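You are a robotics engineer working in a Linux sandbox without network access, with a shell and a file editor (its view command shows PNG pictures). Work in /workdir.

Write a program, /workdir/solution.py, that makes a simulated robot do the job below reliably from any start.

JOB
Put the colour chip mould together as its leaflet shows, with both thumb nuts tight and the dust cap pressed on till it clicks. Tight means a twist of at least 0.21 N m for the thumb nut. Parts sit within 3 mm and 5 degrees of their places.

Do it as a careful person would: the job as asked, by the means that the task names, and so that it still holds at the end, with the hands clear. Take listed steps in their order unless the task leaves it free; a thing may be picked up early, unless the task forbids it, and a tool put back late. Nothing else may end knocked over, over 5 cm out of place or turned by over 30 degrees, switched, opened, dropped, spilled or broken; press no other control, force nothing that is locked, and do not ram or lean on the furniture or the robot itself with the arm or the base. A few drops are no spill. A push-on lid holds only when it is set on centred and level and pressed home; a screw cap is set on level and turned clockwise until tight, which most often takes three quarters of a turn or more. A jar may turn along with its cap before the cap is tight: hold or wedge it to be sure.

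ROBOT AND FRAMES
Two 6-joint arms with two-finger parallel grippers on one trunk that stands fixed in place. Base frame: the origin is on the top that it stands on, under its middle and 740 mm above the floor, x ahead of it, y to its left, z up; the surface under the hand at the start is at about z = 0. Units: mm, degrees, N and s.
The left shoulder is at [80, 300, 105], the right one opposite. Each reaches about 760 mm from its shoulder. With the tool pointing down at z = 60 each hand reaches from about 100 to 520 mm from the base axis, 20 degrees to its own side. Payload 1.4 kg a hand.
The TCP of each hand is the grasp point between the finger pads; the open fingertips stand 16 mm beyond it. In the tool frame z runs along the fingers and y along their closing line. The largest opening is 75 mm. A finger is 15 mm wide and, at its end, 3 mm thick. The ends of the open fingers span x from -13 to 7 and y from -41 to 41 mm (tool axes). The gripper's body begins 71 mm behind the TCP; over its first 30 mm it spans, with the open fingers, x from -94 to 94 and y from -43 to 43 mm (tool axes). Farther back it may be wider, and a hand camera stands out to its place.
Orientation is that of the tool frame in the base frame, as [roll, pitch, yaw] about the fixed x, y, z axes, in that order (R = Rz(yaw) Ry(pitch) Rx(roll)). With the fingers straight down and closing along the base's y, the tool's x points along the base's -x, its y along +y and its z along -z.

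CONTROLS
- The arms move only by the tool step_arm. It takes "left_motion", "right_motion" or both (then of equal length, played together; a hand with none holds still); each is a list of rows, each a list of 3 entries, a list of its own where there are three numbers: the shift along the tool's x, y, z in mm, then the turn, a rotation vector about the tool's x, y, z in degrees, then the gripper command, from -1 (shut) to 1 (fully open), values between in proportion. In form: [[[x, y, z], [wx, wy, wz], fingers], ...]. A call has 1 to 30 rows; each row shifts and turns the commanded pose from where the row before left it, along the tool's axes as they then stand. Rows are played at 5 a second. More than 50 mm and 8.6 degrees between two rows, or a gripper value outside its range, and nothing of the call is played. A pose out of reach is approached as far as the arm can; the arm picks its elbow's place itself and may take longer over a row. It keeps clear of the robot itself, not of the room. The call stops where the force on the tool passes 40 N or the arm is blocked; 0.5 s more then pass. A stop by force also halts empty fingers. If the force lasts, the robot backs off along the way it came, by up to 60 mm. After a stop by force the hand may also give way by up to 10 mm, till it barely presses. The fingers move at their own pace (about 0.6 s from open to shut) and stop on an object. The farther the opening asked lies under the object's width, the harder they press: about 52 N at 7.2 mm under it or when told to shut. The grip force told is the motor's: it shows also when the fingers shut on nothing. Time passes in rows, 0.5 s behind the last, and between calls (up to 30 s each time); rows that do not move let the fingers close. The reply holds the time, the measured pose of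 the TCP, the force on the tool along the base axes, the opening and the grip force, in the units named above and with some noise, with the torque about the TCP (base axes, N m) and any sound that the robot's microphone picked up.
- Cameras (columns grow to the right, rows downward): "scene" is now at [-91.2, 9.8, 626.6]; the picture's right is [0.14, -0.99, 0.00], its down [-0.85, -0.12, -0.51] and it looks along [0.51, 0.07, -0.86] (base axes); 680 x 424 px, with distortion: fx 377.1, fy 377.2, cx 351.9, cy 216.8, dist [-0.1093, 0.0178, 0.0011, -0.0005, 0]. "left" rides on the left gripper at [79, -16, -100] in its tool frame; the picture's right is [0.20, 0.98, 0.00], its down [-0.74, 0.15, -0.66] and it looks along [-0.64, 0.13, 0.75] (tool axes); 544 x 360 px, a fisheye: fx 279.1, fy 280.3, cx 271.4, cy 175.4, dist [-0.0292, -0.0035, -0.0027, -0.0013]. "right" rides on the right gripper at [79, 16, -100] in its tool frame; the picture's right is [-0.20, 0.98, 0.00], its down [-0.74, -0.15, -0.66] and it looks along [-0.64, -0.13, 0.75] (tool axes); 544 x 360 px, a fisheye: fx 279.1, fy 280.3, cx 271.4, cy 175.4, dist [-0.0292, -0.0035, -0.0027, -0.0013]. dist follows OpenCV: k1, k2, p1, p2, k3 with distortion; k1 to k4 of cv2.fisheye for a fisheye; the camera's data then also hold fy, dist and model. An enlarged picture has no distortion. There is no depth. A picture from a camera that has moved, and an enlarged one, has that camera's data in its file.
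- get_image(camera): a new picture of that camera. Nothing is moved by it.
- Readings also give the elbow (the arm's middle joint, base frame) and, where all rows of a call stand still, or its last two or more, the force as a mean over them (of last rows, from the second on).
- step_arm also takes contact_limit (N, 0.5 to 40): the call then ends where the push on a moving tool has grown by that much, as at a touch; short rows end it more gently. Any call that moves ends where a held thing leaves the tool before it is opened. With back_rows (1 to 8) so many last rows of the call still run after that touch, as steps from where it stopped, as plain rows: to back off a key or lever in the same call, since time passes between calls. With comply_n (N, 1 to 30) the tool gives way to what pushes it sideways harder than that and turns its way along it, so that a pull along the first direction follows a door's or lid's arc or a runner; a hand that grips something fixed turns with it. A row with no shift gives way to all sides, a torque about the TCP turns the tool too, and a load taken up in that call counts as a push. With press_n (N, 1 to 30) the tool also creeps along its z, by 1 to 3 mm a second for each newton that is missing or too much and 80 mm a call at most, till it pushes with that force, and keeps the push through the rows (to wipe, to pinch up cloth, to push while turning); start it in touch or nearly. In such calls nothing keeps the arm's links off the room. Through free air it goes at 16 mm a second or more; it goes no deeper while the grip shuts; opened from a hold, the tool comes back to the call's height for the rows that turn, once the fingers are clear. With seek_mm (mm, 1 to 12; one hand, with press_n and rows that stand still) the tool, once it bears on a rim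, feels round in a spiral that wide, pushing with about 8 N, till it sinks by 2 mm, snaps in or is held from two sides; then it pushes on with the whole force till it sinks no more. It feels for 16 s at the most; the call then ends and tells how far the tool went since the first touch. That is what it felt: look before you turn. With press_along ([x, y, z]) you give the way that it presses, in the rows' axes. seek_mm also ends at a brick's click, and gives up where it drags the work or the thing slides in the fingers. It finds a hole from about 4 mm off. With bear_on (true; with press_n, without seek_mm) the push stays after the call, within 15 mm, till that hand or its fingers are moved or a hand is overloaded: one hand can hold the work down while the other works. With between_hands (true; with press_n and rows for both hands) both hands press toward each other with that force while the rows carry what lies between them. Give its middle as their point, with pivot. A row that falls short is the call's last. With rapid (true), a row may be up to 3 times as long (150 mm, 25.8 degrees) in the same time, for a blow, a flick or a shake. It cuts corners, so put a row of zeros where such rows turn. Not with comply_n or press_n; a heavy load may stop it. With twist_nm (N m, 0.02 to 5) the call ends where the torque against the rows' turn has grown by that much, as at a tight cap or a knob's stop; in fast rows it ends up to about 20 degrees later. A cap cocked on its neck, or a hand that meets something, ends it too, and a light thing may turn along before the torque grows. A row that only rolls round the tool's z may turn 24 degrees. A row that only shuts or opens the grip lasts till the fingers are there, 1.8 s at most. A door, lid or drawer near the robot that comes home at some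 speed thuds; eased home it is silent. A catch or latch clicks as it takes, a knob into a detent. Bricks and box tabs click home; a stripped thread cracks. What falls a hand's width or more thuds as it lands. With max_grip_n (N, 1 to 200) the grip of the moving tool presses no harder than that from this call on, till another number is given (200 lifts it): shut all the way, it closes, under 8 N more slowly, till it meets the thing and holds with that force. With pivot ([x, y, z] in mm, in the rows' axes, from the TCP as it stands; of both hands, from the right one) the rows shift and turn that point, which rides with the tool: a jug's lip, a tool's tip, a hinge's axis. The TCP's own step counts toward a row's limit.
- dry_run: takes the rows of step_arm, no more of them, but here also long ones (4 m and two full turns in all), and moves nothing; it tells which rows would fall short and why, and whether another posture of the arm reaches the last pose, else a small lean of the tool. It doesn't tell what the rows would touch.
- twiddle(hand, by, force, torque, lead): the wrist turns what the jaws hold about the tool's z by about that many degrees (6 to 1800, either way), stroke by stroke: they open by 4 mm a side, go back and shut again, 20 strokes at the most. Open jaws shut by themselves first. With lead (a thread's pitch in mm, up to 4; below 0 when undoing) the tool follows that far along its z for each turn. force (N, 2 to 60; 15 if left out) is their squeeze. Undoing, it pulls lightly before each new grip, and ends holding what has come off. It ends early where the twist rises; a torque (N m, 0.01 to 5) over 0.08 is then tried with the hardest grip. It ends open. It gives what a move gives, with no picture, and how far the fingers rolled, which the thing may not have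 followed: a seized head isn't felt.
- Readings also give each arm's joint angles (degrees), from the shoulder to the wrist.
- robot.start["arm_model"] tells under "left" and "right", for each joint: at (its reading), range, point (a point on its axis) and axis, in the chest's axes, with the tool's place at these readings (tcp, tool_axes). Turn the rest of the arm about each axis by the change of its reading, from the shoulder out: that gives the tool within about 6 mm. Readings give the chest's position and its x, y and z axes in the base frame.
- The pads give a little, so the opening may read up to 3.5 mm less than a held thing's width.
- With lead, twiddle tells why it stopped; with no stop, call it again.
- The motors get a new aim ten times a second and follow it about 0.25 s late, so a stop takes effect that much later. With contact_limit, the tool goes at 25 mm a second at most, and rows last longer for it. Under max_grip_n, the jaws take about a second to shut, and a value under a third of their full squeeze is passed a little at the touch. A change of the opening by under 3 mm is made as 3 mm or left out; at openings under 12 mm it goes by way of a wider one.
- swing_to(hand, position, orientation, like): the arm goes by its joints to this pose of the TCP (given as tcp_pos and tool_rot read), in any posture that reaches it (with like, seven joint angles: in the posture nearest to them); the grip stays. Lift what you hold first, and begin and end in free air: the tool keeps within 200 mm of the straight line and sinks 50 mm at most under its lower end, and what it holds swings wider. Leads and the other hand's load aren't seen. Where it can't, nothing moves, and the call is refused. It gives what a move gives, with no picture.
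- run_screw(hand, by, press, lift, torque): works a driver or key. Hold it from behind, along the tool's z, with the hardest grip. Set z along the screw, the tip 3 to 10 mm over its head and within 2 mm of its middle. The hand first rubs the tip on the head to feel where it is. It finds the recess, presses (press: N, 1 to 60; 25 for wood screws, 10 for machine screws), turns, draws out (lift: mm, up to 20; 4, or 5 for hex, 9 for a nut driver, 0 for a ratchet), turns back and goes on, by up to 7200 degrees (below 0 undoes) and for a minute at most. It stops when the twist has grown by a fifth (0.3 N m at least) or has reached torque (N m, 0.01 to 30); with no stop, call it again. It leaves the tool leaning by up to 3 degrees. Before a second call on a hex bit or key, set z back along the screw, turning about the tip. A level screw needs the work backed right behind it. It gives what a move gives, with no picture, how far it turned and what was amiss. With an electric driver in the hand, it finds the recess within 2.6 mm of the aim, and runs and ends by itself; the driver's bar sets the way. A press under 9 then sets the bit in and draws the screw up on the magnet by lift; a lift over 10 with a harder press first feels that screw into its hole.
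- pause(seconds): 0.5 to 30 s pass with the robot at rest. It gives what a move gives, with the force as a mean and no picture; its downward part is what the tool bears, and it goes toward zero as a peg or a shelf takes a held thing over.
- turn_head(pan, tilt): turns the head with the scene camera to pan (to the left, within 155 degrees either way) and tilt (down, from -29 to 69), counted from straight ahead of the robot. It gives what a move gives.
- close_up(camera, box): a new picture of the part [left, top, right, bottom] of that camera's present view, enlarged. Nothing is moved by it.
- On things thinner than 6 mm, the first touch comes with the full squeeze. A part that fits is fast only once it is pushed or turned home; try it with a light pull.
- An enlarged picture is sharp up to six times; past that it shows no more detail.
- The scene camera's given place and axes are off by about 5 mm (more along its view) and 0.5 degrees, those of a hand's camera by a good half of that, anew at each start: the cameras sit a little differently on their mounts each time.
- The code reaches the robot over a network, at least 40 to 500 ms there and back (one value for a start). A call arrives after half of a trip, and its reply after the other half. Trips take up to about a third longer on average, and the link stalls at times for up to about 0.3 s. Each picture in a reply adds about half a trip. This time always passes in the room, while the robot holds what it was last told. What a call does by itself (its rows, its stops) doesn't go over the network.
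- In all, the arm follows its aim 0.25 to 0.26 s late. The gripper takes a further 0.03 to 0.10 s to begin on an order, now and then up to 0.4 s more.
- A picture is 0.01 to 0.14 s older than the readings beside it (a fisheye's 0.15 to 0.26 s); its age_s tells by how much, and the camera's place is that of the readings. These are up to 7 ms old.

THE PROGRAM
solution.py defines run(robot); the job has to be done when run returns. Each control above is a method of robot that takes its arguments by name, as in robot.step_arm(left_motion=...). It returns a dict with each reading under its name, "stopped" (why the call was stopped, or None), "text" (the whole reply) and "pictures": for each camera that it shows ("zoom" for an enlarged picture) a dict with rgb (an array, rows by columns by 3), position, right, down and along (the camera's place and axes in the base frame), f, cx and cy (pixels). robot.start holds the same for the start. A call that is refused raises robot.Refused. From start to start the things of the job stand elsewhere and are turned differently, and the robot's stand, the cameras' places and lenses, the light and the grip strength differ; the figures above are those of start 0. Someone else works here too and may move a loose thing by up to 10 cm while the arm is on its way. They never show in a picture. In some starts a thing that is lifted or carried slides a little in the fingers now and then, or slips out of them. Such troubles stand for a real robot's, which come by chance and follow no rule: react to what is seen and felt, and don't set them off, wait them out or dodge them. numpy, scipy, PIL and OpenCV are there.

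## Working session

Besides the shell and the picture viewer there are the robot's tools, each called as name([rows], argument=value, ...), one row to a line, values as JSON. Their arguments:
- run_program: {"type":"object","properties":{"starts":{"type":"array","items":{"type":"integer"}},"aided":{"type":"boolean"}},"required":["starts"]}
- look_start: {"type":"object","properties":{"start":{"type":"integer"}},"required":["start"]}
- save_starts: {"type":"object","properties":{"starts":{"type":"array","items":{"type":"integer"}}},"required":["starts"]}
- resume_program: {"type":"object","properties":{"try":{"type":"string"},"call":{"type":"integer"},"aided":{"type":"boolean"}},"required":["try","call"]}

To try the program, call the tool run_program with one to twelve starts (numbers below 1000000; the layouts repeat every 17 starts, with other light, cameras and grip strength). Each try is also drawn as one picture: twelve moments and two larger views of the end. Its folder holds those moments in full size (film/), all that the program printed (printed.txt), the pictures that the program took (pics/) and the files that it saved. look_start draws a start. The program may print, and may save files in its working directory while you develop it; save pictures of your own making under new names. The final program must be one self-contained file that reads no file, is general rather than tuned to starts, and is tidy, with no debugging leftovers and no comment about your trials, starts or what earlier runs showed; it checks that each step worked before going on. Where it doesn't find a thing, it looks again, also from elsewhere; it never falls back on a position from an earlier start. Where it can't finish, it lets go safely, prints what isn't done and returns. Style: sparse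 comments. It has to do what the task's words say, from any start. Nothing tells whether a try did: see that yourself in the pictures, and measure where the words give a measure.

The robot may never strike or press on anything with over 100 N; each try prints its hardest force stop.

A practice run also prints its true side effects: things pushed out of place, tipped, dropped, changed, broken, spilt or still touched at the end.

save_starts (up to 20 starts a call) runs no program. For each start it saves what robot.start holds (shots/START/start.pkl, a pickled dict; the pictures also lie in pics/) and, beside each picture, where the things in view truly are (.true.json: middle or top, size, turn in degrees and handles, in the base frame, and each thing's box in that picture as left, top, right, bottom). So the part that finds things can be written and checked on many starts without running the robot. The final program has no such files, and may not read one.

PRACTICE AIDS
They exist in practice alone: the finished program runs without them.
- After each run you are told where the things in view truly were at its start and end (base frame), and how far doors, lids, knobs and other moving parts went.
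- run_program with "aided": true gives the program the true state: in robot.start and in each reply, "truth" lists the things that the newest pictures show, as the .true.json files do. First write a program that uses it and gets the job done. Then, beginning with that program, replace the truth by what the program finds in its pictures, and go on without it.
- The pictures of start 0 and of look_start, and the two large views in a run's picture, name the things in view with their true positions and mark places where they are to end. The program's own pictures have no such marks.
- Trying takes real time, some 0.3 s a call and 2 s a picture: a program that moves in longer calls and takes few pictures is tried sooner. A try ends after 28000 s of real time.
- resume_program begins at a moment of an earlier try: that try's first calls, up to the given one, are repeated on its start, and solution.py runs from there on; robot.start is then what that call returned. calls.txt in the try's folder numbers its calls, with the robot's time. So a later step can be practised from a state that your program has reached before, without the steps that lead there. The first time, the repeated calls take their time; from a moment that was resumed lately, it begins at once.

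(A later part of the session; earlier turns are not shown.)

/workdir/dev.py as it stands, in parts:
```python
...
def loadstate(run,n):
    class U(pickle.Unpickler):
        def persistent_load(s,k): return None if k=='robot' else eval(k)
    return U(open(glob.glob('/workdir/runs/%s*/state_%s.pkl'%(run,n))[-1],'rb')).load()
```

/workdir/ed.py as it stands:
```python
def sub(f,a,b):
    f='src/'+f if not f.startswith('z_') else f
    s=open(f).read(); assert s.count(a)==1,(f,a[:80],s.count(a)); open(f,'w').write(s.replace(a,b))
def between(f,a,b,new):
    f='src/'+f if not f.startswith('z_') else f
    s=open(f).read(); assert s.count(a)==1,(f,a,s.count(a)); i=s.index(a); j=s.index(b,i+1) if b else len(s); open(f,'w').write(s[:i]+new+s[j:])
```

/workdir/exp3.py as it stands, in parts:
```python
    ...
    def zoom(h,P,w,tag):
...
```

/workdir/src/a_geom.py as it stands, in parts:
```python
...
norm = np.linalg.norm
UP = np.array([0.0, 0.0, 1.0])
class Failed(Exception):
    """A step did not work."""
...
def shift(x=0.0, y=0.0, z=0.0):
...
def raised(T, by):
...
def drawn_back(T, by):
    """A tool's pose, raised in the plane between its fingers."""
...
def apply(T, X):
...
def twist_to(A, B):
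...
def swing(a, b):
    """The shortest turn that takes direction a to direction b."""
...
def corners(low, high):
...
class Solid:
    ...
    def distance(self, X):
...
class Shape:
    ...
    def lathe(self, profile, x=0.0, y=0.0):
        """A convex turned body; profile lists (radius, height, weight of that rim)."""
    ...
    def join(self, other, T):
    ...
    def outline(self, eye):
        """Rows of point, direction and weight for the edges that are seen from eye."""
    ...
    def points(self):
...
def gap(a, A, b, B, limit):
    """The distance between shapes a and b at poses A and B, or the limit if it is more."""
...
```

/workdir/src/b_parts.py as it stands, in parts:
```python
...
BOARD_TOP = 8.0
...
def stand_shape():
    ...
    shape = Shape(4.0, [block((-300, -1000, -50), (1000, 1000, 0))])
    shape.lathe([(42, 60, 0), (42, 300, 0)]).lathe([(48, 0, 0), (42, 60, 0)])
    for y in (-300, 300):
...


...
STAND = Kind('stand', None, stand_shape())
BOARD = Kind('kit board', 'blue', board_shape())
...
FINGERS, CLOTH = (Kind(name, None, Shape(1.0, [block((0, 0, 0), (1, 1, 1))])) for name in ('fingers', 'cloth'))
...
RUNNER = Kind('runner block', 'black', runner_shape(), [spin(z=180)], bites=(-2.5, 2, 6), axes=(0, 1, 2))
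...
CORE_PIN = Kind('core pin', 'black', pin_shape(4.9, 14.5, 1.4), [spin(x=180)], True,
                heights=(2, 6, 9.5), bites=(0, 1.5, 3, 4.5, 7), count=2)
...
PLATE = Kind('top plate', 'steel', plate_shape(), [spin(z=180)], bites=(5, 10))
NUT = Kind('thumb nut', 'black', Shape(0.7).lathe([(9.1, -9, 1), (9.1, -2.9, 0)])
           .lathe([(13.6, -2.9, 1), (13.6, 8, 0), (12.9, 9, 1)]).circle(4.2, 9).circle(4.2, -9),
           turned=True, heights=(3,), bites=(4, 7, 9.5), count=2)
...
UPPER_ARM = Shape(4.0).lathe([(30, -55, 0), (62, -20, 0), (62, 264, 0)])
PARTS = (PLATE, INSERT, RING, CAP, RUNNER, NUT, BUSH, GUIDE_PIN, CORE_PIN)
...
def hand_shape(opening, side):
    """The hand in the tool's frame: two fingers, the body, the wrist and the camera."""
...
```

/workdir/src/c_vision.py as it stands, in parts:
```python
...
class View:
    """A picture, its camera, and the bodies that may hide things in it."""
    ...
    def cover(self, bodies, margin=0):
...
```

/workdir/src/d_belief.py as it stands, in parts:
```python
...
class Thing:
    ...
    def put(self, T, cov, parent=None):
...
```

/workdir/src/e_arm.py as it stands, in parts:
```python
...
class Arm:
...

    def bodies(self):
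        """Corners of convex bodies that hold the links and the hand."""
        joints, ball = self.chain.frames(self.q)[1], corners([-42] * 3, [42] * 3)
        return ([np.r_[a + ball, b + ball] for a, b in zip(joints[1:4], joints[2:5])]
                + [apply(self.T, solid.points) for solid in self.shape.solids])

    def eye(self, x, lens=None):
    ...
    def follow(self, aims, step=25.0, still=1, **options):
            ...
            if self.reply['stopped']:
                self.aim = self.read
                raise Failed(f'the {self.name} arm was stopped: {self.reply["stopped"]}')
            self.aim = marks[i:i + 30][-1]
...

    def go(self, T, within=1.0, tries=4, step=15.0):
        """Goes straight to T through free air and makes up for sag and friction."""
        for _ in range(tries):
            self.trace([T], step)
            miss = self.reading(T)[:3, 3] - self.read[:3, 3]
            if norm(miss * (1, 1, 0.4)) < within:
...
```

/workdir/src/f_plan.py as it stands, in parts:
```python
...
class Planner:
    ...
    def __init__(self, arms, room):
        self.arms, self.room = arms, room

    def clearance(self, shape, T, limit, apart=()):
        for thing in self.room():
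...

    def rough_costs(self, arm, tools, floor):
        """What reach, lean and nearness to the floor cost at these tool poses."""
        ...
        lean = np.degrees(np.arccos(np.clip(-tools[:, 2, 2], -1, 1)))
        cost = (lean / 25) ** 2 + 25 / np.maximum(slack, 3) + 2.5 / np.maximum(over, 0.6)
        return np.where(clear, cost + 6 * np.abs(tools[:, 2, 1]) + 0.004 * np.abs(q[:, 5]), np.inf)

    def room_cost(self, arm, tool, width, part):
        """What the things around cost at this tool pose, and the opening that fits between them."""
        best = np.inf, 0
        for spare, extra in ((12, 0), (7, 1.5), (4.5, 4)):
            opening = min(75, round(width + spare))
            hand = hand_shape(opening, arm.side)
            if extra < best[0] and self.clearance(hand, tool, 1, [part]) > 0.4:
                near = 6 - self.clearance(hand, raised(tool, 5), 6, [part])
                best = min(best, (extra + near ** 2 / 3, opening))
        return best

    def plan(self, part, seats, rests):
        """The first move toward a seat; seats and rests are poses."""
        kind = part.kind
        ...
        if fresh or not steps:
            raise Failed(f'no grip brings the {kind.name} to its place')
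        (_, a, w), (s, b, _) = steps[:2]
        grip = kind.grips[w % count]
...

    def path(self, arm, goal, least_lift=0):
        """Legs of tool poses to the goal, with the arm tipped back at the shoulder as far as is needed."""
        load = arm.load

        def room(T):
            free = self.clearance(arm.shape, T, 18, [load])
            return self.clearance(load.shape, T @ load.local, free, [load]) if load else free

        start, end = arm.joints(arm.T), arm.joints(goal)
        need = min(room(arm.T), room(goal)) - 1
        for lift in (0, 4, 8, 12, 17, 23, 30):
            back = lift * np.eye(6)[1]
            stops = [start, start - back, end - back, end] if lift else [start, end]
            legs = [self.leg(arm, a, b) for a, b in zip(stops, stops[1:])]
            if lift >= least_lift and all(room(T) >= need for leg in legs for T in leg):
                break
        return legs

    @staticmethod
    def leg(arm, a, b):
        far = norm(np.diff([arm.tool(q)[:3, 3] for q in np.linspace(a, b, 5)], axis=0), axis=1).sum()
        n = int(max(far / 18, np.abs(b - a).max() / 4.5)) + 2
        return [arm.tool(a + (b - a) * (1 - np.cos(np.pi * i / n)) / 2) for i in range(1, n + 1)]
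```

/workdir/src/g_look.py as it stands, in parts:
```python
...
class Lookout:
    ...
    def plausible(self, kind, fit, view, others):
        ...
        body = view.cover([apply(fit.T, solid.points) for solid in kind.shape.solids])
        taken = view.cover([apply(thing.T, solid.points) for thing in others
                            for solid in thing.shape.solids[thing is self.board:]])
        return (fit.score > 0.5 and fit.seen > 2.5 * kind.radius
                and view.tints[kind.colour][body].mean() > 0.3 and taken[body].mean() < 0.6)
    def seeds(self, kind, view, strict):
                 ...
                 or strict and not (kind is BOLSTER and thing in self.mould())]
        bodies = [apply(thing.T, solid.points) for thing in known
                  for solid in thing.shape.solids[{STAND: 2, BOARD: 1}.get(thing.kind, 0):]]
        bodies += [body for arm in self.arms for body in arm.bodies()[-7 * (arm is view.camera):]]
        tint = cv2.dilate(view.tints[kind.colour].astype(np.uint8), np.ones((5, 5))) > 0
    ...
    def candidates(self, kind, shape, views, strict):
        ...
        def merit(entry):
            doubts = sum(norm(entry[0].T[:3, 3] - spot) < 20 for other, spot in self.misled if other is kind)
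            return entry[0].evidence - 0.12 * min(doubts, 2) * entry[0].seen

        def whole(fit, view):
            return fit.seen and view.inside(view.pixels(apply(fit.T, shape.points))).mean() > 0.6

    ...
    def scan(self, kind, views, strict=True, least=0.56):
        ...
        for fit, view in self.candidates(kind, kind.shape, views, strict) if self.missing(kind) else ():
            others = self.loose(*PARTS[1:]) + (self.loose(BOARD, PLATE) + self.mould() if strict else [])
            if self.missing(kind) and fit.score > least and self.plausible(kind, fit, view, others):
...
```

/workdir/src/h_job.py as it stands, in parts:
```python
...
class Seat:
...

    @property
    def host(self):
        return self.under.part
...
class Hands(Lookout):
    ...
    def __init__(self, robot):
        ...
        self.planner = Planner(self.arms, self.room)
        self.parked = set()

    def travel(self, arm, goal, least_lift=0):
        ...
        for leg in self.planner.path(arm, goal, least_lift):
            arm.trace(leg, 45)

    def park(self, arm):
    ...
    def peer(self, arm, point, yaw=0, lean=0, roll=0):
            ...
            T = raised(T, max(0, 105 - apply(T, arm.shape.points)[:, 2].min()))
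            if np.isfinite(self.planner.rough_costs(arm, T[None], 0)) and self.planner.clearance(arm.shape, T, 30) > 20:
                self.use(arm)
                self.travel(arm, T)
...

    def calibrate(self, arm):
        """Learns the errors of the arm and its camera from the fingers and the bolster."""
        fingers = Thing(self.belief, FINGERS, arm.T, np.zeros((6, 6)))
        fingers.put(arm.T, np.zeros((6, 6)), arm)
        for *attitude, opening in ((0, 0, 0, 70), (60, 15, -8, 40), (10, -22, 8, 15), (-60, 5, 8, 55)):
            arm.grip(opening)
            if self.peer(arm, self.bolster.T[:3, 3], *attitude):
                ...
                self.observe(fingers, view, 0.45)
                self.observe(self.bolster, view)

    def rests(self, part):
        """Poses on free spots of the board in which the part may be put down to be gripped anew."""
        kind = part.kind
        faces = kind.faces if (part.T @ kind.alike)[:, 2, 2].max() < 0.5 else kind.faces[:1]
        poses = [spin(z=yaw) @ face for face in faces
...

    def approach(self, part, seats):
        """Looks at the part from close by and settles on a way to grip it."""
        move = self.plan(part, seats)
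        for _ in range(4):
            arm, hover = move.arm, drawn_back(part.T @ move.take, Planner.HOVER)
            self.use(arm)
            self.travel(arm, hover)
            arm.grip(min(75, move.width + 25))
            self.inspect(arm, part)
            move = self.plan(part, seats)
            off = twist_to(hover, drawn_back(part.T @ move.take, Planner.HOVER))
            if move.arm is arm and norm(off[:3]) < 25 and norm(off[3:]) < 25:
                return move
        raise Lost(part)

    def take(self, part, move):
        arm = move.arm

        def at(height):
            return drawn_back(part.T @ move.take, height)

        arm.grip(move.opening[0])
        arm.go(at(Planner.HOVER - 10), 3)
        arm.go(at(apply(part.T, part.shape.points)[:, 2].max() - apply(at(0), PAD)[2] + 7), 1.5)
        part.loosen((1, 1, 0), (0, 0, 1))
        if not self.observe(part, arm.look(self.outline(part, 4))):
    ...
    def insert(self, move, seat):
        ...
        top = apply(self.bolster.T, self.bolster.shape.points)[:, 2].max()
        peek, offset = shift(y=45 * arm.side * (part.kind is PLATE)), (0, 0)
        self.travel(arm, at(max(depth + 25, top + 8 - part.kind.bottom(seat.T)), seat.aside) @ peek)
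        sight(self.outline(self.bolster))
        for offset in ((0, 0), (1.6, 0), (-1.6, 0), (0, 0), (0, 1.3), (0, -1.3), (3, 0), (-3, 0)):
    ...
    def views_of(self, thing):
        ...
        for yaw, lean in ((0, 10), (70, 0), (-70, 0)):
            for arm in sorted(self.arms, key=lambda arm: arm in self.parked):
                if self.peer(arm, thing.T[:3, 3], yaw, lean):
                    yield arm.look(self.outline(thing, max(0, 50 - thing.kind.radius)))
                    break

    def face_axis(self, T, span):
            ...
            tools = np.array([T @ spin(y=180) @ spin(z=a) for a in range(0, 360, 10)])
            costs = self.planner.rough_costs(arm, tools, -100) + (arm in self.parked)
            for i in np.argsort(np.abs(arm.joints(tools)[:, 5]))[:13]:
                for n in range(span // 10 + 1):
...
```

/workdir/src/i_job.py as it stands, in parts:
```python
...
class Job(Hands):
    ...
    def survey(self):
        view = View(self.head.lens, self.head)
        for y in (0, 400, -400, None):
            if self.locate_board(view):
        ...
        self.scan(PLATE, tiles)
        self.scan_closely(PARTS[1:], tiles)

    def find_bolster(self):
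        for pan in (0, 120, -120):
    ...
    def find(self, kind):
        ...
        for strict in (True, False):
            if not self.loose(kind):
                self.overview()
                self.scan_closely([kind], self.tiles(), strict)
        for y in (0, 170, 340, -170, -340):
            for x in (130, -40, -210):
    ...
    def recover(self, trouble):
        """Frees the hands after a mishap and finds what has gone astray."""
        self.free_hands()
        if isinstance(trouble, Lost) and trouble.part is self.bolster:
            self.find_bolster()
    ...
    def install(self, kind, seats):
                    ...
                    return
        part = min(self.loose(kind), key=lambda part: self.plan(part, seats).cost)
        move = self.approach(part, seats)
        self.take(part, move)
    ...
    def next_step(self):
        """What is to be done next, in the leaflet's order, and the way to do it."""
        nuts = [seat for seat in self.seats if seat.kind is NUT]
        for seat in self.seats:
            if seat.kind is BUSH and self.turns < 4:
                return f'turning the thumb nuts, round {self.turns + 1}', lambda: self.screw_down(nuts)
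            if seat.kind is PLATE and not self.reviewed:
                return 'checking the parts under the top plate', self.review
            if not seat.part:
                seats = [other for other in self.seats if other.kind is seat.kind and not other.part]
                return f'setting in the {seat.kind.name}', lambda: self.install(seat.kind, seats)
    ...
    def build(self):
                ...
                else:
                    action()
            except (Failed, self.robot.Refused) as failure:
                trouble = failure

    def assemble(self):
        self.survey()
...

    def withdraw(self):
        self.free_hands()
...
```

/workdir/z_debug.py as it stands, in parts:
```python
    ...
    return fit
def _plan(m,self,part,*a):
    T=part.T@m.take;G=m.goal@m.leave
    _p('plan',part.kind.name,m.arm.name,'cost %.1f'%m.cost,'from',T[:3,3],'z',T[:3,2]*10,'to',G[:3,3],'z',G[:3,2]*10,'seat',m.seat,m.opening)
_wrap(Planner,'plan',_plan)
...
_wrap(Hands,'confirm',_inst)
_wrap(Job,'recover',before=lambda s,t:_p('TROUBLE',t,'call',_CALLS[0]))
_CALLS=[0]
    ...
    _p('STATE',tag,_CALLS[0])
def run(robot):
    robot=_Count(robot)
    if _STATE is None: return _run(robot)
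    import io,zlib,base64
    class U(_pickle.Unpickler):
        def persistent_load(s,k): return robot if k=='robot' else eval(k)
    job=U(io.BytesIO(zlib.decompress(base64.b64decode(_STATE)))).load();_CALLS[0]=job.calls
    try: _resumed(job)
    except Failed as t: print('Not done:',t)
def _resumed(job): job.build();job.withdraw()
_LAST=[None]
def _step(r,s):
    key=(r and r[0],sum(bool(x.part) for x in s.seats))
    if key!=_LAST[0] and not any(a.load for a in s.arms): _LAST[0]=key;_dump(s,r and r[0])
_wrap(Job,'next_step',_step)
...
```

```bash
cd /workdir; cat > e1.py <<'E'
from ed import *
sub('f_plan.py','''        self.arms, self.room = arms, room
''','''        self.arms, self.room = arms, room
        self.spurned = []   # arms and tool poses that have led to trouble
''')
sub('f_plan.py','''    def rough_costs(''','''    @staticmethod
    def own_room(arm, T, limit):
        """The distance between the hand at T and its own upper arm."""
        shoulder, elbow = arm.chain.frames(arm.joints(T))[1][1:3]
        return gap(hand_shape(50, arm.side), T, UPPER_ARM, pose(shoulder, swing(UP, elbow - shoulder)), limit)

    def rough_costs(''')
sub('f_plan.py','''        cost = (lean / 25) ** 2 + 25 / np.maximum(slack, 3) + 2.5 / np.maximum(over, 0.6)
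''','''        cost = (lean / 25) ** 2 + 25 / np.maximum(slack, 3) + 2.5 / np.maximum(over, 0.6)
        for T in (T for other, T in self.spurned if other is arm):
            alike = (tools[:, :3, :3] * T[:3, :3]).sum((1, 2)) > 2.8
            cost += 8 * (alike & (norm(tools[:, :3, 3] - T[:3, 3], axis=1) < 20))
''')
sub('f_plan.py','''        best = np.inf, 0
        for spare''','''        best = np.inf, 0
        own = min(self.own_room(arm, T, 30) for T in (tool, drawn_back(tool, self.HOVER)))
        if own < 3:
            return best
        for spare''')
sub('f_plan.py','''                best = min(best, (extra + near ** 2 / 3, opening))
        return best
''','''                best = min(best, (extra + near ** 2 / 3, opening))
        return best[0] + (30 - own) ** 2 / 60, best[1]
''')
sub('f_plan.py','''        """The first move toward a seat; seats and rests are poses."""''','''        """The first move toward a seat, if there is a way; seats and rests are poses."""''')
sub('f_plan.py','''            raise Failed(f'no grip brings the {kind.name} to its place')
''','''            return None
''')
between('f_plan.py','    def path(self','    @staticmethod\n    def leg','''    def path(self, arm, goal, least_lift=0):
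        """Legs of tool poses to the goal, with the shoulder tipped back and the elbow opened as far as is needed."""
        load = arm.load

        def room(T):
            free = self.clearance(arm.shape, T, 18, [load])
            free = self.clearance(load.shape, T @ load.local, free, [load]) if load else free
            return np.array([free, self.own_room(arm, T, 15)])

        start, end = arm.joints(arm.T), arm.joints(goal)
        need, best, most = np.minimum(room(arm.T), room(goal)) - 1, None, -np.inf
        for lift, unfold in ((0, 0), (4, 0), (8, 0), (12, 0), (17, 0), (8, 12), (23, 0), (12, 25), (30, 0), (20, 35)):
            if lift < least_lift:
                continue
            stops = [q - (0, lift, min(unfold, max(0, q[2] - 100)), 0, 0, 0) for q in (start, end)] if lift else []
            legs = [self.leg(arm, a, b) for a, b in zip([start, *stops], [*stops, end])]
            spare = 0
            for T in sum(legs, []):
                spare = min(spare, *(room(T) - need)) if spare > most else spare
            if spare > most:
                best, most = legs, spare
            if most == 0:
                break
        return best

''')
sub('e_arm.py','''    def go(self, T, within=1.0, tries=4, step=15.0):
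        """Goes straight to T through free air and makes up for sag and friction."""
        for _ in range(tries):
            self.trace([T], step)
''','''    def reach(self, poses, step):
        """Goes through the poses in free air and checks that the tool has come along."""
        for _ in range(2):
            self.trace(poses, step)
            off = twist_to(self.aim, self.read)
            if norm(off[:3]) < 20 and norm(off[3:]) < 4:
                return
            self.aim, self.lag, poses = self.read, np.zeros(3), poses[-1:]
            if norm(off[:3]) > 70 or norm(off[3:]) > 20:
                break
        raise Failed(f'the {self.name} arm does not get to its goal')

    def go(self, T, within=1.0, tries=4, step=15.0):
        """Goes straight to T and makes up for sag and friction."""
        for _ in range(tries):
            self.reach([T], step)
''')
sub('e_arm.py','''                self.aim = self.read
                raise''','''                self.aim, self.lag = self.read, np.zeros(3)
                raise''')
sub('h_job.py','''            arm.trace(leg, 45)
''','''            arm.reach(leg, 45)
''')
sub('h_job.py','''            if np.isfinite(self.planner.rough_costs(arm, T[None], 0)) and self.planner.clearance(arm.shape, T, 30) > 20:
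''','''            if (np.isfinite(self.planner.rough_costs(arm, T[None], 0)) and self.planner.own_room(arm, T, 30) > 15
                    and self.planner.clearance(arm.shape, T, 30) > 20):
''')
sub('h_job.py',"[:, 2, 2].max() < 0.5 else","[:, 2, 2].max() < 0.94 else")
between('h_job.py','    def approach(self','    def take(self','''    def approach(self, part, seats):
        """Looks at the part from close by and settles on a way to grip it."""
        move = self.plan(part, seats)
        for yaw in (0, 60, -60, 0, 0):
            if move:
                arm, hover = move.arm, drawn_back(part.T @ move.take, Planner.HOVER)
                self.attempt = arm, part.T @ move.take
                self.use(arm)
                self.travel(arm, hover)
                arm.grip(min(75, move.width + 25))
            else:
                arm = self.peer_any(part.T[:3, 3], yaw)
                if not arm:
                    continue
                hover = arm.T
            self.inspect(arm, part)
            move = self.plan(part, seats)
            if move and move.arm is arm:
                off = twist_to(hover, drawn_back(part.T @ move.take, Planner.HOVER))
                if norm(off[:3]) < 25 and norm(off[3:]) < 25:
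                    self.attempt = arm, part.T @ move.take
                    return move
        raise Lost(part)

''')
sub('h_job.py','''    def calibrate(self, arm):''','''    def peer_any(self, point, yaw=0, lean=0):
        """The arm whose camera has been brought over the point, if any."""
        arms = sorted(self.arms, key=lambda arm: norm(point - arm.chain.point[0]) + 150 * (arm in self.parked))
        return next((arm for arm in arms if self.peer(arm, point, yaw, lean)), None)

    def calibrate(self, arm):''')
sub('h_job.py','''            for arm in sorted(self.arms, key=lambda arm: arm in self.parked):
                if self.peer(arm, thing.T[:3, 3], yaw, lean):
                    yield arm.look(self.outline(thing, max(0, 50 - thing.kind.radius)))
                    break
''','''            if arm := self.peer_any(thing.T[:3, 3], yaw, lean):
                yield arm.look(self.outline(thing, max(0, 50 - thing.kind.radius)))
''')
sub('h_job.py','''        self.parked = set()
''','''        self.parked, self.attempt = set(), None
''')
sub('h_job.py','''            costs = self.planner.rough_costs(arm, tools, -100) + (arm in self.parked)
''','''            own = np.array([min(self.planner.own_room(arm, T @ shift(z=z), 30) for z in (0, -35)) for T in tools])
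            costs = np.where(own > 3, self.planner.rough_costs(arm, tools, -100) + (30 - own) / 5, np.inf)
            costs += arm in self.parked
''')
sub('h_job.py','''        arm = move.arm
        self.travel(arm, raised(self.tool_for(move.goal, move), Planner.HOVER - 15))
''','''        arm = move.arm
        self.attempt = arm, move.goal @ move.leave
        self.travel(arm, raised(self.tool_for(move.goal, move), Planner.HOVER - 15))
''')
sub('h_job.py','''        peek, offset = shift(y=45 * arm.side * (part.kind is PLATE)), (0, 0)
''','''        peek, offset = shift(y=45 * arm.side * (part.kind is PLATE)), (0, 0)
        self.attempt = arm, move.goal @ move.leave
''')
sub('i_job.py','''        part = min(self.loose(kind), key=lambda part: self.plan(part, seats).cost)
''','''        part = min(self.loose(kind), key=lambda part: getattr(self.plan(part, seats), 'cost', np.inf))
''')
sub('i_job.py','''        self.free_hands()
        if isinstance(trouble, Lost) and trouble.part is self.bolster:''','''        if self.attempt:
            self.planner.spurned.append(self.attempt)
            self.attempt = None
        self.free_hands()
        if isinstance(trouble, Lost) and trouble.part is self.bolster:''')
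sub('i_job.py','''                else:
                    action()
''','''                else:
                    action()
                    self.attempt = None
''')
sub('z_debug.py','''def _plan(m,self,part,*a):
''','''def _plan(m,self,part,*a):
    if m is None: return _p('plan NONE',part.kind.name,part.T[:3,3],part.T[:3,2]*10)
''')
E
python3 e1.py; cat > t.py <<'E'
from dev import *
import time
for run,n,kind in (('021_start17',200,CORE_PIN),('021_start20',231,CORE_PIN),('021_start26',67,RUNNER)):
    J=loadstate(run,n);J.planner.spurned=[];J.attempt=None
    seats=[s for s in J.seats if s.kind is kind and not s.part]
    for p in J.loose(kind):
        t=time.time();m=J.plan(p,seats)
        print(run,p.T[:3,3],p.T[:3,2],'%.1fs'%(time.time()-t))
        if m:
            T=p.T@m.take;G=m.goal@m.leave
            print('   ',m.arm.name,'cost %.1f'%m.cost,T[:3,3],T[:3,2],T[:3,0],m.arm.joints(T),'->',G[:3,3],G[:3,2],m.goal[:3,2],m.seat,m.opening)
E
python3 t.py
```

```text
021_start17 [434.46 183.88  22.8 ] [-0.  0.  1.] 1.2s
    left cost 19.5 [432.39 184.63  41.09] [ 0.12 -0.05 -0.99] [-0.93  0.34 -0.13] [16.67 27.18 88.45 55.75 88.25 -2.86] -> [238.76   1.13  61.5 ] [ 0.12 -0.04 -0.99] [0. 0. 1.] 0 [22, 22]
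021_start17 [492.15  45.89   4.76] [0.99 0.   0.15] 2.3s
    left cost 70.5 [485.83  45.89  16.99] [ 0.51  0.   -0.86] [-0.86 -0.   -0.51] [ 33.69  34.1   86.18  32.47 105.32  30.42] -> [305.32 200.5   25.91] [ 0.33  0.19 -0.92] [0.87 0.5  0.  ] None [22, 22]
021_start20 [449.63 248.12  22.5 ] [-0.  0.  1.] 1.4s
    left cost 20.4 [447.47 248.56  40.79] [ 0.13 -0.03 -0.99] [-0.97  0.18 -0.13] [ 8.   31.26 83.71 57.39 90.14 -2.27] -> [153.89  95.4   60.99] [ 0.27 -0.03 -0.96] [-0.15 -0.    0.99] 1 [22, 22]
021_start20 [ 490.13 -137.45   11.38] [ 0.75 -0.06  0.65] 1.6s
    right cost 67.7 [ 483.12 -136.91   23.52] [ 0.31 -0.02 -0.95] [-0.95  0.07 -0.32] [22.18 35.01 80.78 45.29 97.86 25.13] -> [ 270.96 -102.54   26.68] [ 0.33 -0.19 -0.92] [-0.87  0.5   0.  ] None [22, 22]
021_start26 [207.98 259.96   9.96] [-0.19  0.98  0.01] 2.1s
    left cost 96.0 [208.11 259.53  20.  ] [-0.03  0.14 -0.99] [-0.19  0.97  0.14] [ 32.82  -9.25 140.14  57.31  96.18 -47.22] -> [281.18 184.53  28.04] [-0.13  0.   -0.99] [-1.  0.  0.] None [54, 54]
```

```bash
cd /workdir; grep -n "thumb nut" runs/021_start23/log.txt | head -8 | cut -c1-170;  grep -n "thumb nut\|TROUB" runs/021_start23/log.txt | tail -22 | cut -c1-170; cat show.py; cat > t.py <<'E'
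from dev import *
J=loadstate('021_start23',64)
for t in J.things:
    if t.kind is CLOTH: print(t.shape.points.min(0),t.shape.points.max(0),t.shape.solids[0].distance(np.array([[300,202,16.]])))
E
python3 t.py; ls runs/021_start23/pics | head -8
```

```text
15:  153   o10 thumb nut score 0.78 seen 156 sur 3 d [-1.3  1.8  2.9] [-0.7 -0.2  0. ] at [ 176.2 -359.7   19.9] TRUE [ 166 -358   17] t0 y135.0
16:  154   o11 thumb nut score 0.70 seen 86 sur 0 d [ 0.6 -6.6  2.4] [-0.3 -0.1  0.2] at [299.3 200.5  18.1] TRUE [ 166 -358   17] t0 y135.0
17:  154 scan thumb nut 20 [[177.0, -360.0, 17.0], [300.0, 203.0, 16.0]]
26:  253 SURVEY missing [] off [10.4 -2.7  0. ] FALSE thumb nut [300.  202.4  16.1]
357:  920 STATE setting in the thumb nut 345
358:  921 plan thumb nut right cost 20.6 from [ 174.  -362.3   29.4] z [ 1.1  0.6 -9.9] to [ 252.1 -108.7   86.3] z [ 0.9  1.  -9.9] seat 0 [39, 39]
359:  921 plan thumb nut left cost 67.2 from [290.5 200.6  21.8] z [ 4.4  1.7 -8.8] to [306.8  53.1  30.7] z [-1.1 -0.7 -9.9] seat None [39, 39]
360:  921 plan thumb nut right cost 20.6 from [ 174.  -362.3   29.4] z [ 1.1  0.6 -9.9] to [ 252.1 -108.7   86.3] z [ 0.9  1.  -9.9] seat 0 [39, 39]
362:  928   o128 polish thumb nut 0.76 [ 176.5 -359.6   17.2] axis [-0.3  0.1 10. ] TRUE [ 166 -358   17] t0 y135.0
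363:  928   o129 thumb nut score 0.76 seen 156 sur 1 d [-0.7 -0.1  0.8] [-0.2 -0.6 -0. ] at [ 175.9 -359.6   17.8] TRUE [ 166 -358   17] t0 y135.0
364:  929 plan thumb nut right cost 19.7 from [ 174.3 -360.6   28.4] z [ 1.1  0.8 -9.9] to [ 252.1 -108.7   86.3] z [ 0.9  0.9 -9.9] seat 0 [39, 39]
368:  933   o130 thumb nut score 0.77 seen 153 sur 1 d [0.  0.2 0.9] [-0.1 -0.3 -0. ] at [ 176.1 -359.1   17.5] TRUE [ 166 -358   17] t0 y135.0
373:  942   o131 thumb nut score 0.75 seen 134 sur 2 d [ 0.5 -0.  -0.8] [ 0.6 -1.   0. ] at [ 175.6 -358.4   57.6] TRUE [ 165 -358   59] t0 y135.0
375:  957   o132 thumb nut score 0.83 seen 131 sur 6 d [ 1.   0.7 -1.8] [-0.3  0.3 -0. ] at [ 255.5 -107.   107.5] TRUE [ 244 -106  109] t2 y143.0
380:  961   o135 thumb nut score 0.77 seen 130 sur 2 d [-0.6 -0.5  1.3] [ 0.3 -0.1  0. ] at [ 254.  -108.2   92.3] TRUE [ 243 -106   92] t2 y143.0
393:  987   o140 thumb nut score 0.74 seen 156 sur 2 d [-0.5 -0.3  2.3] [ 0.3 -0.8  0. ] at [ 254.3 -107.5   76. ] TRUE [ 245 -105   74] t0 y144.0
394:  987 INSTALLED thumb nut [-0. -0. -0.  0. -0. 75.] clock 599.8 call 376
395:  987 STATE setting in the thumb nut 376
396:  987 plan thumb nut left cost 67.3 from [290.6 200.5  21.8] z [ 4.4  1.7 -8.8] to [306.9  53.1  30.7] z [-1.1 -0.7 -9.9] seat None [39, 39]
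397:  987 plan thumb nut left cost 67.3 from [290.6 200.5  21.8] z [ 4.4  1.7 -8.8] to [306.9  53.1  30.7] z [-1.1 -0.7 -9.9] seat None [39, 39]
399: 1035   o141 polish thumb nut 0.00 [316.6 246.6  16.1] axis [-8.2  0.  -5.7] TRUE [ 245 -105   74] t0 y144.0
400: 1035 TROUBLE the thumb nut is not where it was call 385
402: 1116   o142 thumb nut score 0.70 seen 154 sur 1 d [ 1.  -0.  -5.6] [ 0.2 -0.   0. ] at [ 38.1 -34.8   8. ] TRUE [ 245 -105   74] t0 y144.0
403: 1116 scan thumb nut 11 [[37.0, -35.0, 14.0]]
404: 1117 TROUBLE no grip brings the thumb nut to its place call 409
405: 1117 TROUBLE no grip brings the thumb nut to its place call 409
406: 1118 TROUBLE no grip brings the thumb nut to its place call 409
407: 1118 TROUBLE no grip brings the thumb nut to its place call 409
408: 1118 TROUBLE no grip brings the thumb nut to its place call 409
409: 1119 TROUBLE no grip brings the thumb nut to its place call 409
import sys,glob
from dev import *
d=sorted(glob.glob('runs/%s*'%sys.argv[1]))[-1]
ims=[cv2.imread('%s/o%03d.jpg'%(d,int(n)))[:,:,::-1] for n in sys.argv[2:]]
n=len(ims);cols=min(n,4 if n>6 or n==4 else 3)
montage(ims,'v/a.png',cols,scale=min(1,1700/(cols*max(i.shape[1] for i in ims))))
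[273.75 161.28   0.  ] [466.69 396.22  70.  ] [15.35]
[318.86 421.14   0.  ] [528.8  600.68  70.  ] [219.64]
[ 294.75 -665.16    0.  ] [ 428.84 -546.43   70.  ] [751.52]
000_left.json
000_left.png
000_right.json
000_right.png
000_scene.json
000_scene.png
010_scene.json
010_scene.png
```

```bash
cd /workdir; python3 show.py 021_start23 1 11 142 141
```

```text
(no output)
```

View /workdir/v/a.png

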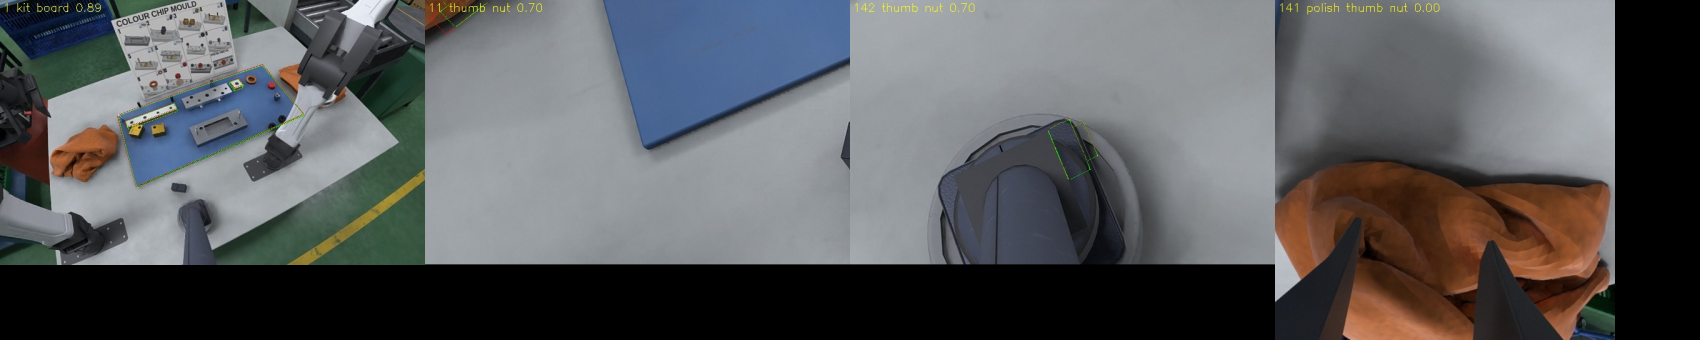

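```bash
cd /workdir; cat > e1.py <<'E'
from ed import *
sub('b_parts.py',"shape.lathe([(42, 60, 0), (42, 300, 0)]).lathe([(48, 0, 0), (42, 60, 0)])","shape.lathe([(42, 60, 0), (42, 300, 0)]).lathe([(54, 0, 0), (42, 60, 0)])")
sub('d_belief.py','''    @property
    def slots(self):''','''    def bodies(self):
        """Corners of its convex bodies, but for the tops that things lie on and the pole that the head is on."""
        return [apply(self.T, solid.points) for solid in self.shape.solids[{STAND: 2, BOARD: 1}.get(self.kind, 0):]]

    @property
    def slots(self):''')
sub('g_look.py','''        taken = view.cover([apply(thing.T, solid.points) for thing in others
                            for solid in thing.shape.solids[thing is self.board:]])
''','''        taken = view.cover([points for thing in others + self.loose(STAND) for points in thing.bodies()])
''')
sub('g_look.py','''        bodies = [apply(thing.T, solid.points) for thing in known
                  for solid in thing.shape.solids[{STAND: 2, BOARD: 1}.get(thing.kind, 0):]]
''','''        bodies = [body for thing in known for body in thing.bodies()]
''')
sub('g_look.py','''            return entry[0].evidence - 0.12 * min(doubts, 2) * entry[0].seen
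''','''            return entry[0].evidence - 0.12 * min(doubts, 9 if entry[1].camera is self.head else 1) * entry[0].seen
''')
sub('g_look.py',"shape.points))).mean() > 0.6","shape.points))).mean() > (0.6 if kind.radius > 50 else 0.9)")
sub('g_look.py',"(self.loose(BOARD, PLATE) + self.mould() if strict else [])","(self.loose(BOARD, PLATE, CLOTH) + self.mould() if strict else [])")
between('i_job.py','''        for y in (0, 170, 340, -170, -340):''','''        if not self.loose(kind):
            raise''','''        points = apply(self.board.T, [(x, y, BOARD_TOP) for x in (130, -40, -200) for y in range(-340, 341, 170)])
        for point in sorted(points, key=lambda point: min(norm(point - arm.chain.point[0]) for arm in self.arms)):
            if not self.loose(kind) and (arm := self.peer_any(point)):
                view = arm.look(point + corners([-120, -120, 0], [120, 120, 30]))
                for strict in (True, False):
                    self.scan(kind, [view], strict, 0.66 - 0.06 * strict)
''')
sub('i_job.py','''        view = View(self.head.lens, self.head)
''','''        del self.things[1:]
        self.board = self.bolster = None
        view = View(self.head.lens, self.head)
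''')
sub('i_job.py','''        self.scan_closely(PARTS[1:], tiles)
''','''        self.scan_closely(PARTS[1:], tiles)
        self.base.part = self.bolster
''')
sub('i_job.py','''        nuts = [seat for seat in self.seats if seat.kind is NUT]
        for seat in self.seats:
''','''        nuts = [seat for seat in self.seats if seat.kind is NUT]
        if not self.base.part:
            return 'finding the kit', self.survey
        for arm in self.arms:
            if arm not in self.calibrated:
                return f'learning the errors of the {arm.name} arm', lambda: self.calibrate(arm)
        for seat in self.seats:
''')
sub('i_job.py','''            except (Failed, self.robot.Refused) as failure:''','''            except Exception as failure:''')
between('i_job.py','    def assemble(self):','    def withdraw(self):','')
between('i_job.py','def run(robot):',None,'''def run(robot):
    job = Job(robot)
    try:
        job.build()
        print('The mould is together, its nuts are tight and the cap has clicked.')
    except Failed as trouble:
        print('Not done:', trouble)
    for _ in range(3):
        try:
            return job.withdraw()
        except Exception as trouble:
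            print('The hands are not parked:', trouble)
''')
sub('h_job.py',"self.parked, self.attempt = set(), None","self.parked, self.calibrated, self.attempt = set(), set(), None")
sub('h_job.py','''        fingers.put(arm.T, np.zeros((6, 6)), arm)
''','''        fingers.put(arm.T, np.zeros((6, 6)), arm)
        seen = []
''')
sub('h_job.py','''                self.observe(self.bolster, view)

''','''                seen.append(self.observe(self.bolster, view))
        if seen and not any(seen):
            raise Lost(self.bolster)
        self.calibrated.add(arm)

''')
sub('z_debug.py',"_wrap(Job,'recover',before=lambda s,t:_p('TROUBLE',t,'call',_CALLS[0]))","""import traceback as _tb
_wrap(Job,'recover',before=lambda s,t:_p('TROUBLE',t,'call',_CALLS[0],'in',[f.name for f in _tb.extract_tb(t.__traceback__) if f.name not in('g','<lambda>','build')],*([] if isinstance(t,Failed) else ['BUG',''.join(_tb.format_exception(t))])))""")
sub('z_debug.py',"    if key!=_LAST[0] and not","    if key!=_LAST[0] and s.base.part and not")
E
python3 e1.py; ./build.sh z_debug.py
```

```text
(no output)
```

run_program(starts=[34,35,36,37,38,40,41,42,43,44,45,49], aided=true)

```text
start 34: the simulator could not run this start; take another

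start 35: the simulator could not run this start; take another

start 36: the simulator could not run this start; take another

start 37: the simulator could not run this start; take another

start 38: the simulator could not run this start; take another

start 40: the program did not end by itself; ended at 39 s after 40 calls; force stops 0; side effects: none; picture: runs/024_start40/film.png
truly, at the start (base frame, mm): mould bolster middle [245.0, -185.0, 42.0], turned -90.0 degrees; cavity insert middle [323.0, 9.0, 21.0], turned -9.0 degrees; guide pin middle [428.0, 121.0, 29.0], turned 162.0 degrees; core pin middle [473.0, 46.0, 15.0], turned -2.0 degrees; cavity insert middle [353.0, 81.0, 21.0], turned -127.0 degrees; guide pin middle [444.0, -248.0, 29.0], turned -80.0 degrees; core pin middle [437.0, -78.0, 23.0], turned -14.0 degrees; runner block middle [104.0, 14.0, 13.0], turned 148.0 degrees; top plate middle [390.0, -205.0, 23.0], turned -90.0 degrees; sprue bush middle [270.0, -446.0, 25.0], turned 142.0 degrees; locating ring middle [402.0, -409.0, 14.0], turned 85.0 degrees; dust cap middle [337.0, -468.0, 16.0], turned 25.0 degrees; thumb nut middle [179.0, -409.0, 17.0], turned 160.0 degrees; thumb nut middle [166.0, -358.0, 17.0], turned 135.0 degrees; orange t-shirt middle [353.0, 264.0, 32.0], its own corners (two of the hem, then the upper outer ends) [[393.0, 217.0, 2.0], [353.0, 281.0, 1.0], [372.0, 375.0, 7.0], [422.0, 295.0, 13.0]], the middle of its top edge [374.0, 384.0, 4.0], 19% lying open; folded orange t-shirt middle [281.0, -628.0, 31.0], turned -89.0 degrees
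truly, at the end (base frame, mm): mould bolster middle [245.0, -185.0, 42.0], turned -90.0 degrees; cavity insert middle [323.0, 9.0, 21.0], turned -9.0 degrees; guide pin middle [428.0, 121.0, 29.0], turned 162.0 degrees; core pin middle [473.0, 46.0, 15.0], turned -2.0 degrees; cavity insert middle [353.0, 81.0, 21.0], turned -127.0 degrees; guide pin middle [444.0, -248.0, 29.0], turned -80.0 degrees; core pin middle [437.0, -78.0, 23.0], turned -14.0 degrees; runner block middle [104.0, 14.0, 13.0], turned 148.0 degrees; top plate middle [390.0, -205.0, 23.0], turned -90.0 degrees; sprue bush middle [270.0, -446.0, 25.0], turned 142.0 degrees; locating ring middle [402.0, -409.0, 14.0], turned 85.0 degrees; dust cap middle [337.0, -468.0, 16.0], turned 25.0 degrees; thumb nut middle [179.0, -409.0, 17.0], turned 160.0 degrees; thumb nut middle [166.0, -358.0, 17.0], turned 135.0 degrees; orange t-shirt middle [353.0, 264.0, 32.0], its own corners (two of the hem, then the upper outer ends) [[393.0, 217.0, 2.0], [353.0, 281.0, 1.0], [372.0, 375.0, 7.0], [422.0, 295.0, 13.0]], the middle of its top edge [374.0, 384.0, 4.0], 19% lying open; folded orange t-shirt middle [281.0, -628.0, 31.0], turned -89.0 degrees

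start 41: the simulator could not run this start; take another

start 42: the simulator could not run this start; take another

start 43: the simulator could not run this start; take another

start 44: the simulator could not run this start; take another

start 45: the simulator could not run this start; take another

start 49: the program did not end by itself; ended at 55 s after 39 calls; force stops 0; side effects: none; picture: runs/024_start49/film.png
truly, at the start (base frame, mm): mould bolster middle [245.0, -85.0, 42.0], turned -90.0 degrees; cavity insert middle [300.0, 57.0, 21.0], turned -28.0 degrees; guide pin middle [472.0, 83.0, 21.0], turned 136.0 degrees; core pin middle [453.0, 208.0, 23.0], turned 51.0 degrees; cavity insert middle [145.0, 195.0, 17.0], turned -152.0 degrees; guide pin middle [440.0, 92.0, 29.0], turned 65.0 degrees; core pin middle [444.0, 172.0, 23.0], turned 141.0 degrees; runner block middle [141.0, -61.0, 10.0], turned 2.0 degrees; top plate middle [390.0, -105.0, 23.0], turned -90.0 degrees; sprue bush middle [453.0, -344.0, 25.0], turned -29.0 degrees; locating ring middle [399.0, -360.0, 14.0], turned 81.0 degrees; dust cap middle [157.0, -284.0, 13.0], turned 138.0 degrees; thumb nut middle [447.0, -71.0, 17.0], turned 112.0 degrees; thumb nut middle [294.0, -344.0, 17.0], turned 123.0 degrees; orange t-shirt middle [353.0, 364.0, 32.0], its own corners (two of the hem, then the upper outer ends) [[393.0, 317.0, 2.0], [353.0, 381.0, 1.0], [372.0, 475.0, 7.0], [422.0, 395.0, 13.0]], the middle of its top edge [374.0, 484.0, 4.0], 19% lying open; blue kit board middle [315.0, -85.0, 12.0], turned -90.0 degrees
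truly, at the end (base frame, mm): mould bolster middle [245.0, -85.0, 42.0], turned -90.0 degrees; cavity insert middle [300.0, 57.0, 21.0], turned -28.0 degrees; guide pin middle [472.0, 83.0, 21.0], turned 136.0 degrees; core pin middle [453.0, 208.0, 23.0], turned 51.0 degrees; cavity insert middle [145.0, 195.0, 17.0], turned -152.0 degrees; guide pin middle [440.0, 92.0, 29.0], turned 65.0 degrees; core pin middle [444.0, 172.0, 23.0], turned 141.0 degrees; runner block middle [141.0, -61.0, 10.0], turned 2.0 degrees; top plate middle [390.0, -105.0, 23.0], turned -90.0 degrees; sprue bush middle [453.0, -344.0, 25.0], turned -29.0 degrees; locating ring middle [399.0, -360.0, 14.0], turned 81.0 degrees; dust cap middle [157.0, -284.0, 13.0], turned 138.0 degrees; thumb nut middle [447.0, -71.0, 17.0], turned 112.0 degrees; thumb nut middle [294.0, -344.0, 17.0], turned 123.0 degrees; orange t-shirt middle [353.0, 364.0, 32.0], its own corners (two of the hem, then the upper outer ends) [[393.0, 317.0, 2.0], [353.0, 381.0, 1.0], [372.0, 475.0, 7.0], [422.0, 395.0, 13.0]], the middle of its top edge [374.0, 484.0, 4.0], 19% lying open; folded orange t-shirt middle [281.0, -528.0, 31.0], turned -89.0 degrees
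```

```bash
cd /workdir; ls runs | tail -15; for d in runs/024_start40 runs/024_start49; do echo == $d; ls $d | head -30 | tr '\n' ' '; echo; tail -5 $d/printed.txt; tail -4 $d/log.txt | cut -c1-200; tail -3 $d/calls.txt | cut -c1-200; done; free -g; nproc; df -h /workdir /tmp | cat; du -sh runs; uptime
```

```text
021_start26
022_start26
023_start26
024_start34
024_start35
024_start36
024_start37
024_start38
024_start40
024_start41
024_start42
024_start43
024_start44
024_start45
024_start49
== runs/024_start40
calls.txt film film.png log.txt o001.jpg o002.jpg o003.jpg o004.jpg o005.jpg o006.jpg o007.jpg pics printed.txt solution.py 
  116   o6 cavity insert score 0.91 seen 298 sur 1 d [-0.8 -0.1  1.2] [-0.2 -0.5  0. ] at [326.   10.   22.2] TRUE [323   9  21] t0 y-9.0
  116 scan cavity insert 22 [[357.0, 82.0, 21.0], [326.0, 10.0, 21.0]]
  134   o7 locating ring score 0.91 seen 329 sur 1 d [-0.5  0.3  0.6] [-0.2 -0.5  0. ] at [ 406.8 -408.8   14.1] TRUE [ 402 -409   14] t0 y85.0
  134 scan locating ring 22 [[406.0, -409.0, 13.0]]
38 38.8 s close_up
39 39.0 s close_up
40 39.2 s close_up
== runs/024_start49
calls.txt film film.png log.txt o001.jpg o002.jpg o003.jpg o004.jpg o005.jpg o006.jpg pics printed.txt solution.py 
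   83 scan top plate 6 [[396.0, -115.0, 23.0]]
  866   o5 cavity insert score 0.89 seen 342 sur 2 d [-0.6 -0.1  0.9] [-0.2 -0.6 -0. ] at [306.7  48.2  21.9] TRUE [300  57  21] t0 y-28.0
  869   o6 cavity insert score 0.65 seen 352 sur 6 d [ 3.7  1.1 -8.6] [-7.5 -3.1 -0.8] at [155.8 191.2   9.8] TRUE [145 195  17] t11 y-152.0
  869 scan cavity insert 21 [[307.0, 49.0, 21.0], [153.0, 190.0, 16.0]]
37 53.5 s close_up
38 54.1 s close_up
39 54.6 s close_up
               total        used        free      shared  buff/cache   available
Mem:               3           0           3           0           0           3
Swap:              0           0           0
2
Filesystem      Size  Used Avail Use% Mounted on
/dev/vda        252G  2.8G   79G   4% /
/dev/vda        252G  2.8G   79G   4% /
1.3G	runs
 05:18:50 up  9:30,  0 users,  load average: 0.76, 10.83, 14.55
```

```bash
cd /workdir; dmesg 2>/dev/null | grep -i -E "oom|killed" | tail -8 | cut -c1-220; ps aux --sort=-rss | head -5 | cut -c1-150; ls runs/024_start34; cat runs/024_start34/printed.txt 2>/dev/null | tail -3; tail -2 runs/024_start34/log.txt | cut -c1-150; cat tscan.py | head -30
```

```text
USER       PID %CPU %MEM    VSZ   RSS TTY      STAT START   TIME COMMAND
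root         1  0.3  0.3  66240 13868 ?        S<Ll  2026   1:47 /process_api --firecracker-init --addr 0.0.0.0:2024 --max-ws-buffer-size 32768 --bloc
agent    31677  0.0  0.1   7112  4232 ?        R    05:19   0:00 ps aux --sort=-rss
agent      449  0.0  0.0   6228  3720 ?        Ss    2026   0:00 bash /dev/fd/3
log.txt
o001.jpg
o002.jpg
o003.jpg
o004.jpg
o005.jpg
o006.jpg
o007.jpg
o008.jpg
pics
printed.txt
solution.py
 1287   o8 dust cap score 0.88 seen 197 sur 0 d [ 0.1 -0.  -0.1] [-0.3 -0.2  0. ] at [ 459.4 -131.    15.9] TRUE [ 452 -127   16] t0 y-146.0
 1287 scan dust cap 26 [[459.0, -131.0, 16.0]]
from dev import *
import time
_c=Lookout.candidates;VERB=os.environ.get('V','')
def _cand(s,k,*a):
    r=_c(s,k,*a)
    if VERB and VERB in k.name+' all': print('  ',k.name,['%s %.2f/%.0f'%(f.T[:3,3].round().astype(int),f.score,f.evidence) for f,v in r[:k.count+3]])
    return r
Lookout.candidates=_cand
def offline(n):
    D=survey_log(n); R=FakeRobot(0); R.start=D['start']; J=Job(R)
    pics=[e['pic'] for e in D['log'] if e['tag'] in('scene','tile')]
    th=truth_of(n); by=[t for t in th if t['name']=='top plate'][0]['centre'][1]+20
    for arm in J.arms:
        h=np.degrees(np.arcsin(np.clip(by+200*arm.side,-300,300)/330))
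        arm.stand(shift(60,300*arm.side)@spin(z=h)@shift(330,0,190)@spin(y=160))
    t0=time.time()
    first=View(D['start']['pictures']['scene'],J.head); J.locate_board(first); b0=J.board.T[:2,3]
    scene=View(pics[0],J.head)
    J.locate_board(scene); ok=J.observe(J.board,scene,0.45)
    L=J.add(LEAFLET,J.board.T@shift(182,0,2),(8,25,0),(0,0,3)); ok2=J.observe(L,scene,0.45)
    J.locate_cloths(scene)
    views=[View(p,J.head) for p in pics[1:]]
    J.locate_bolster(views)
    for k in PARTS: J.scan(k,views)
    out='%d t%.0f board0 %s board %s %s leaf %s %s |'%(n,time.time()-t0,np.round(b0-(315,by)),np.round(J.board.T[:2,3]-(315,by)),ok,np.round(L.T[:2,3]-(497,by)),ok2)
    worst=0
    tb=[t for t in th if 'bolster' in t['name']][0]; off=J.bolster.T[:3,3]-(np.array(tb['centre'])-(0,0,12)); J.off=off
    for t in th:
        k=KINDS.get(t['name'],BOLSTER if 'bolster' in t['name'] else None)
        if not k: continue
```

```bash
cd /workdir; cat > t.py <<'E'
from dev import *
import resource,time
rss=lambda:resource.getrusage(resource.RUSAGE_SELF).ru_maxrss//1024
print('import',rss())
J=loadstate('021_start23',64)
for t in J.loose(*PARTS[1:]): J.things.remove(t)
fs=sorted(glob.glob('runs/021_start23/pics/0[0-4]*zoom.png'))
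views=[View(load(f[:-4]),J.head) for f in fs][6:28]
print(len(views),'views',rss());t=time.time()
for k in PARTS[1:]:
    J.scan(k,views);print(k.name,[p.T[:3,3].round().tolist() for p in J.loose(k)],rss(),'%.0fs'%(time.time()-t))
E
python3 t.py
```

```text
import 83
21 views 307
cavity insert [[363.0, 80.0, 21.0], [333.0, 8.0, 21.0]] 310 4s
locating ring [[198.0, -579.0, 14.0]] 378 7s
dust cap [[310.0, -467.0, 16.0]] 408 9s
runner block [[112.0, 13.0, 13.0]] 408 16s
thumb nut [[161.0, -396.0, 9.0], [227.0, -461.0, 22.0]] 509 26s
sprue bush [] 509 37s
guide pin [[427.0, 120.0, 40.0], [521.0, -389.0, 14.0]] 509 49s
core pin [[482.0, 47.0, 14.0], [446.0, -78.0, 22.0]] 527 56s
```

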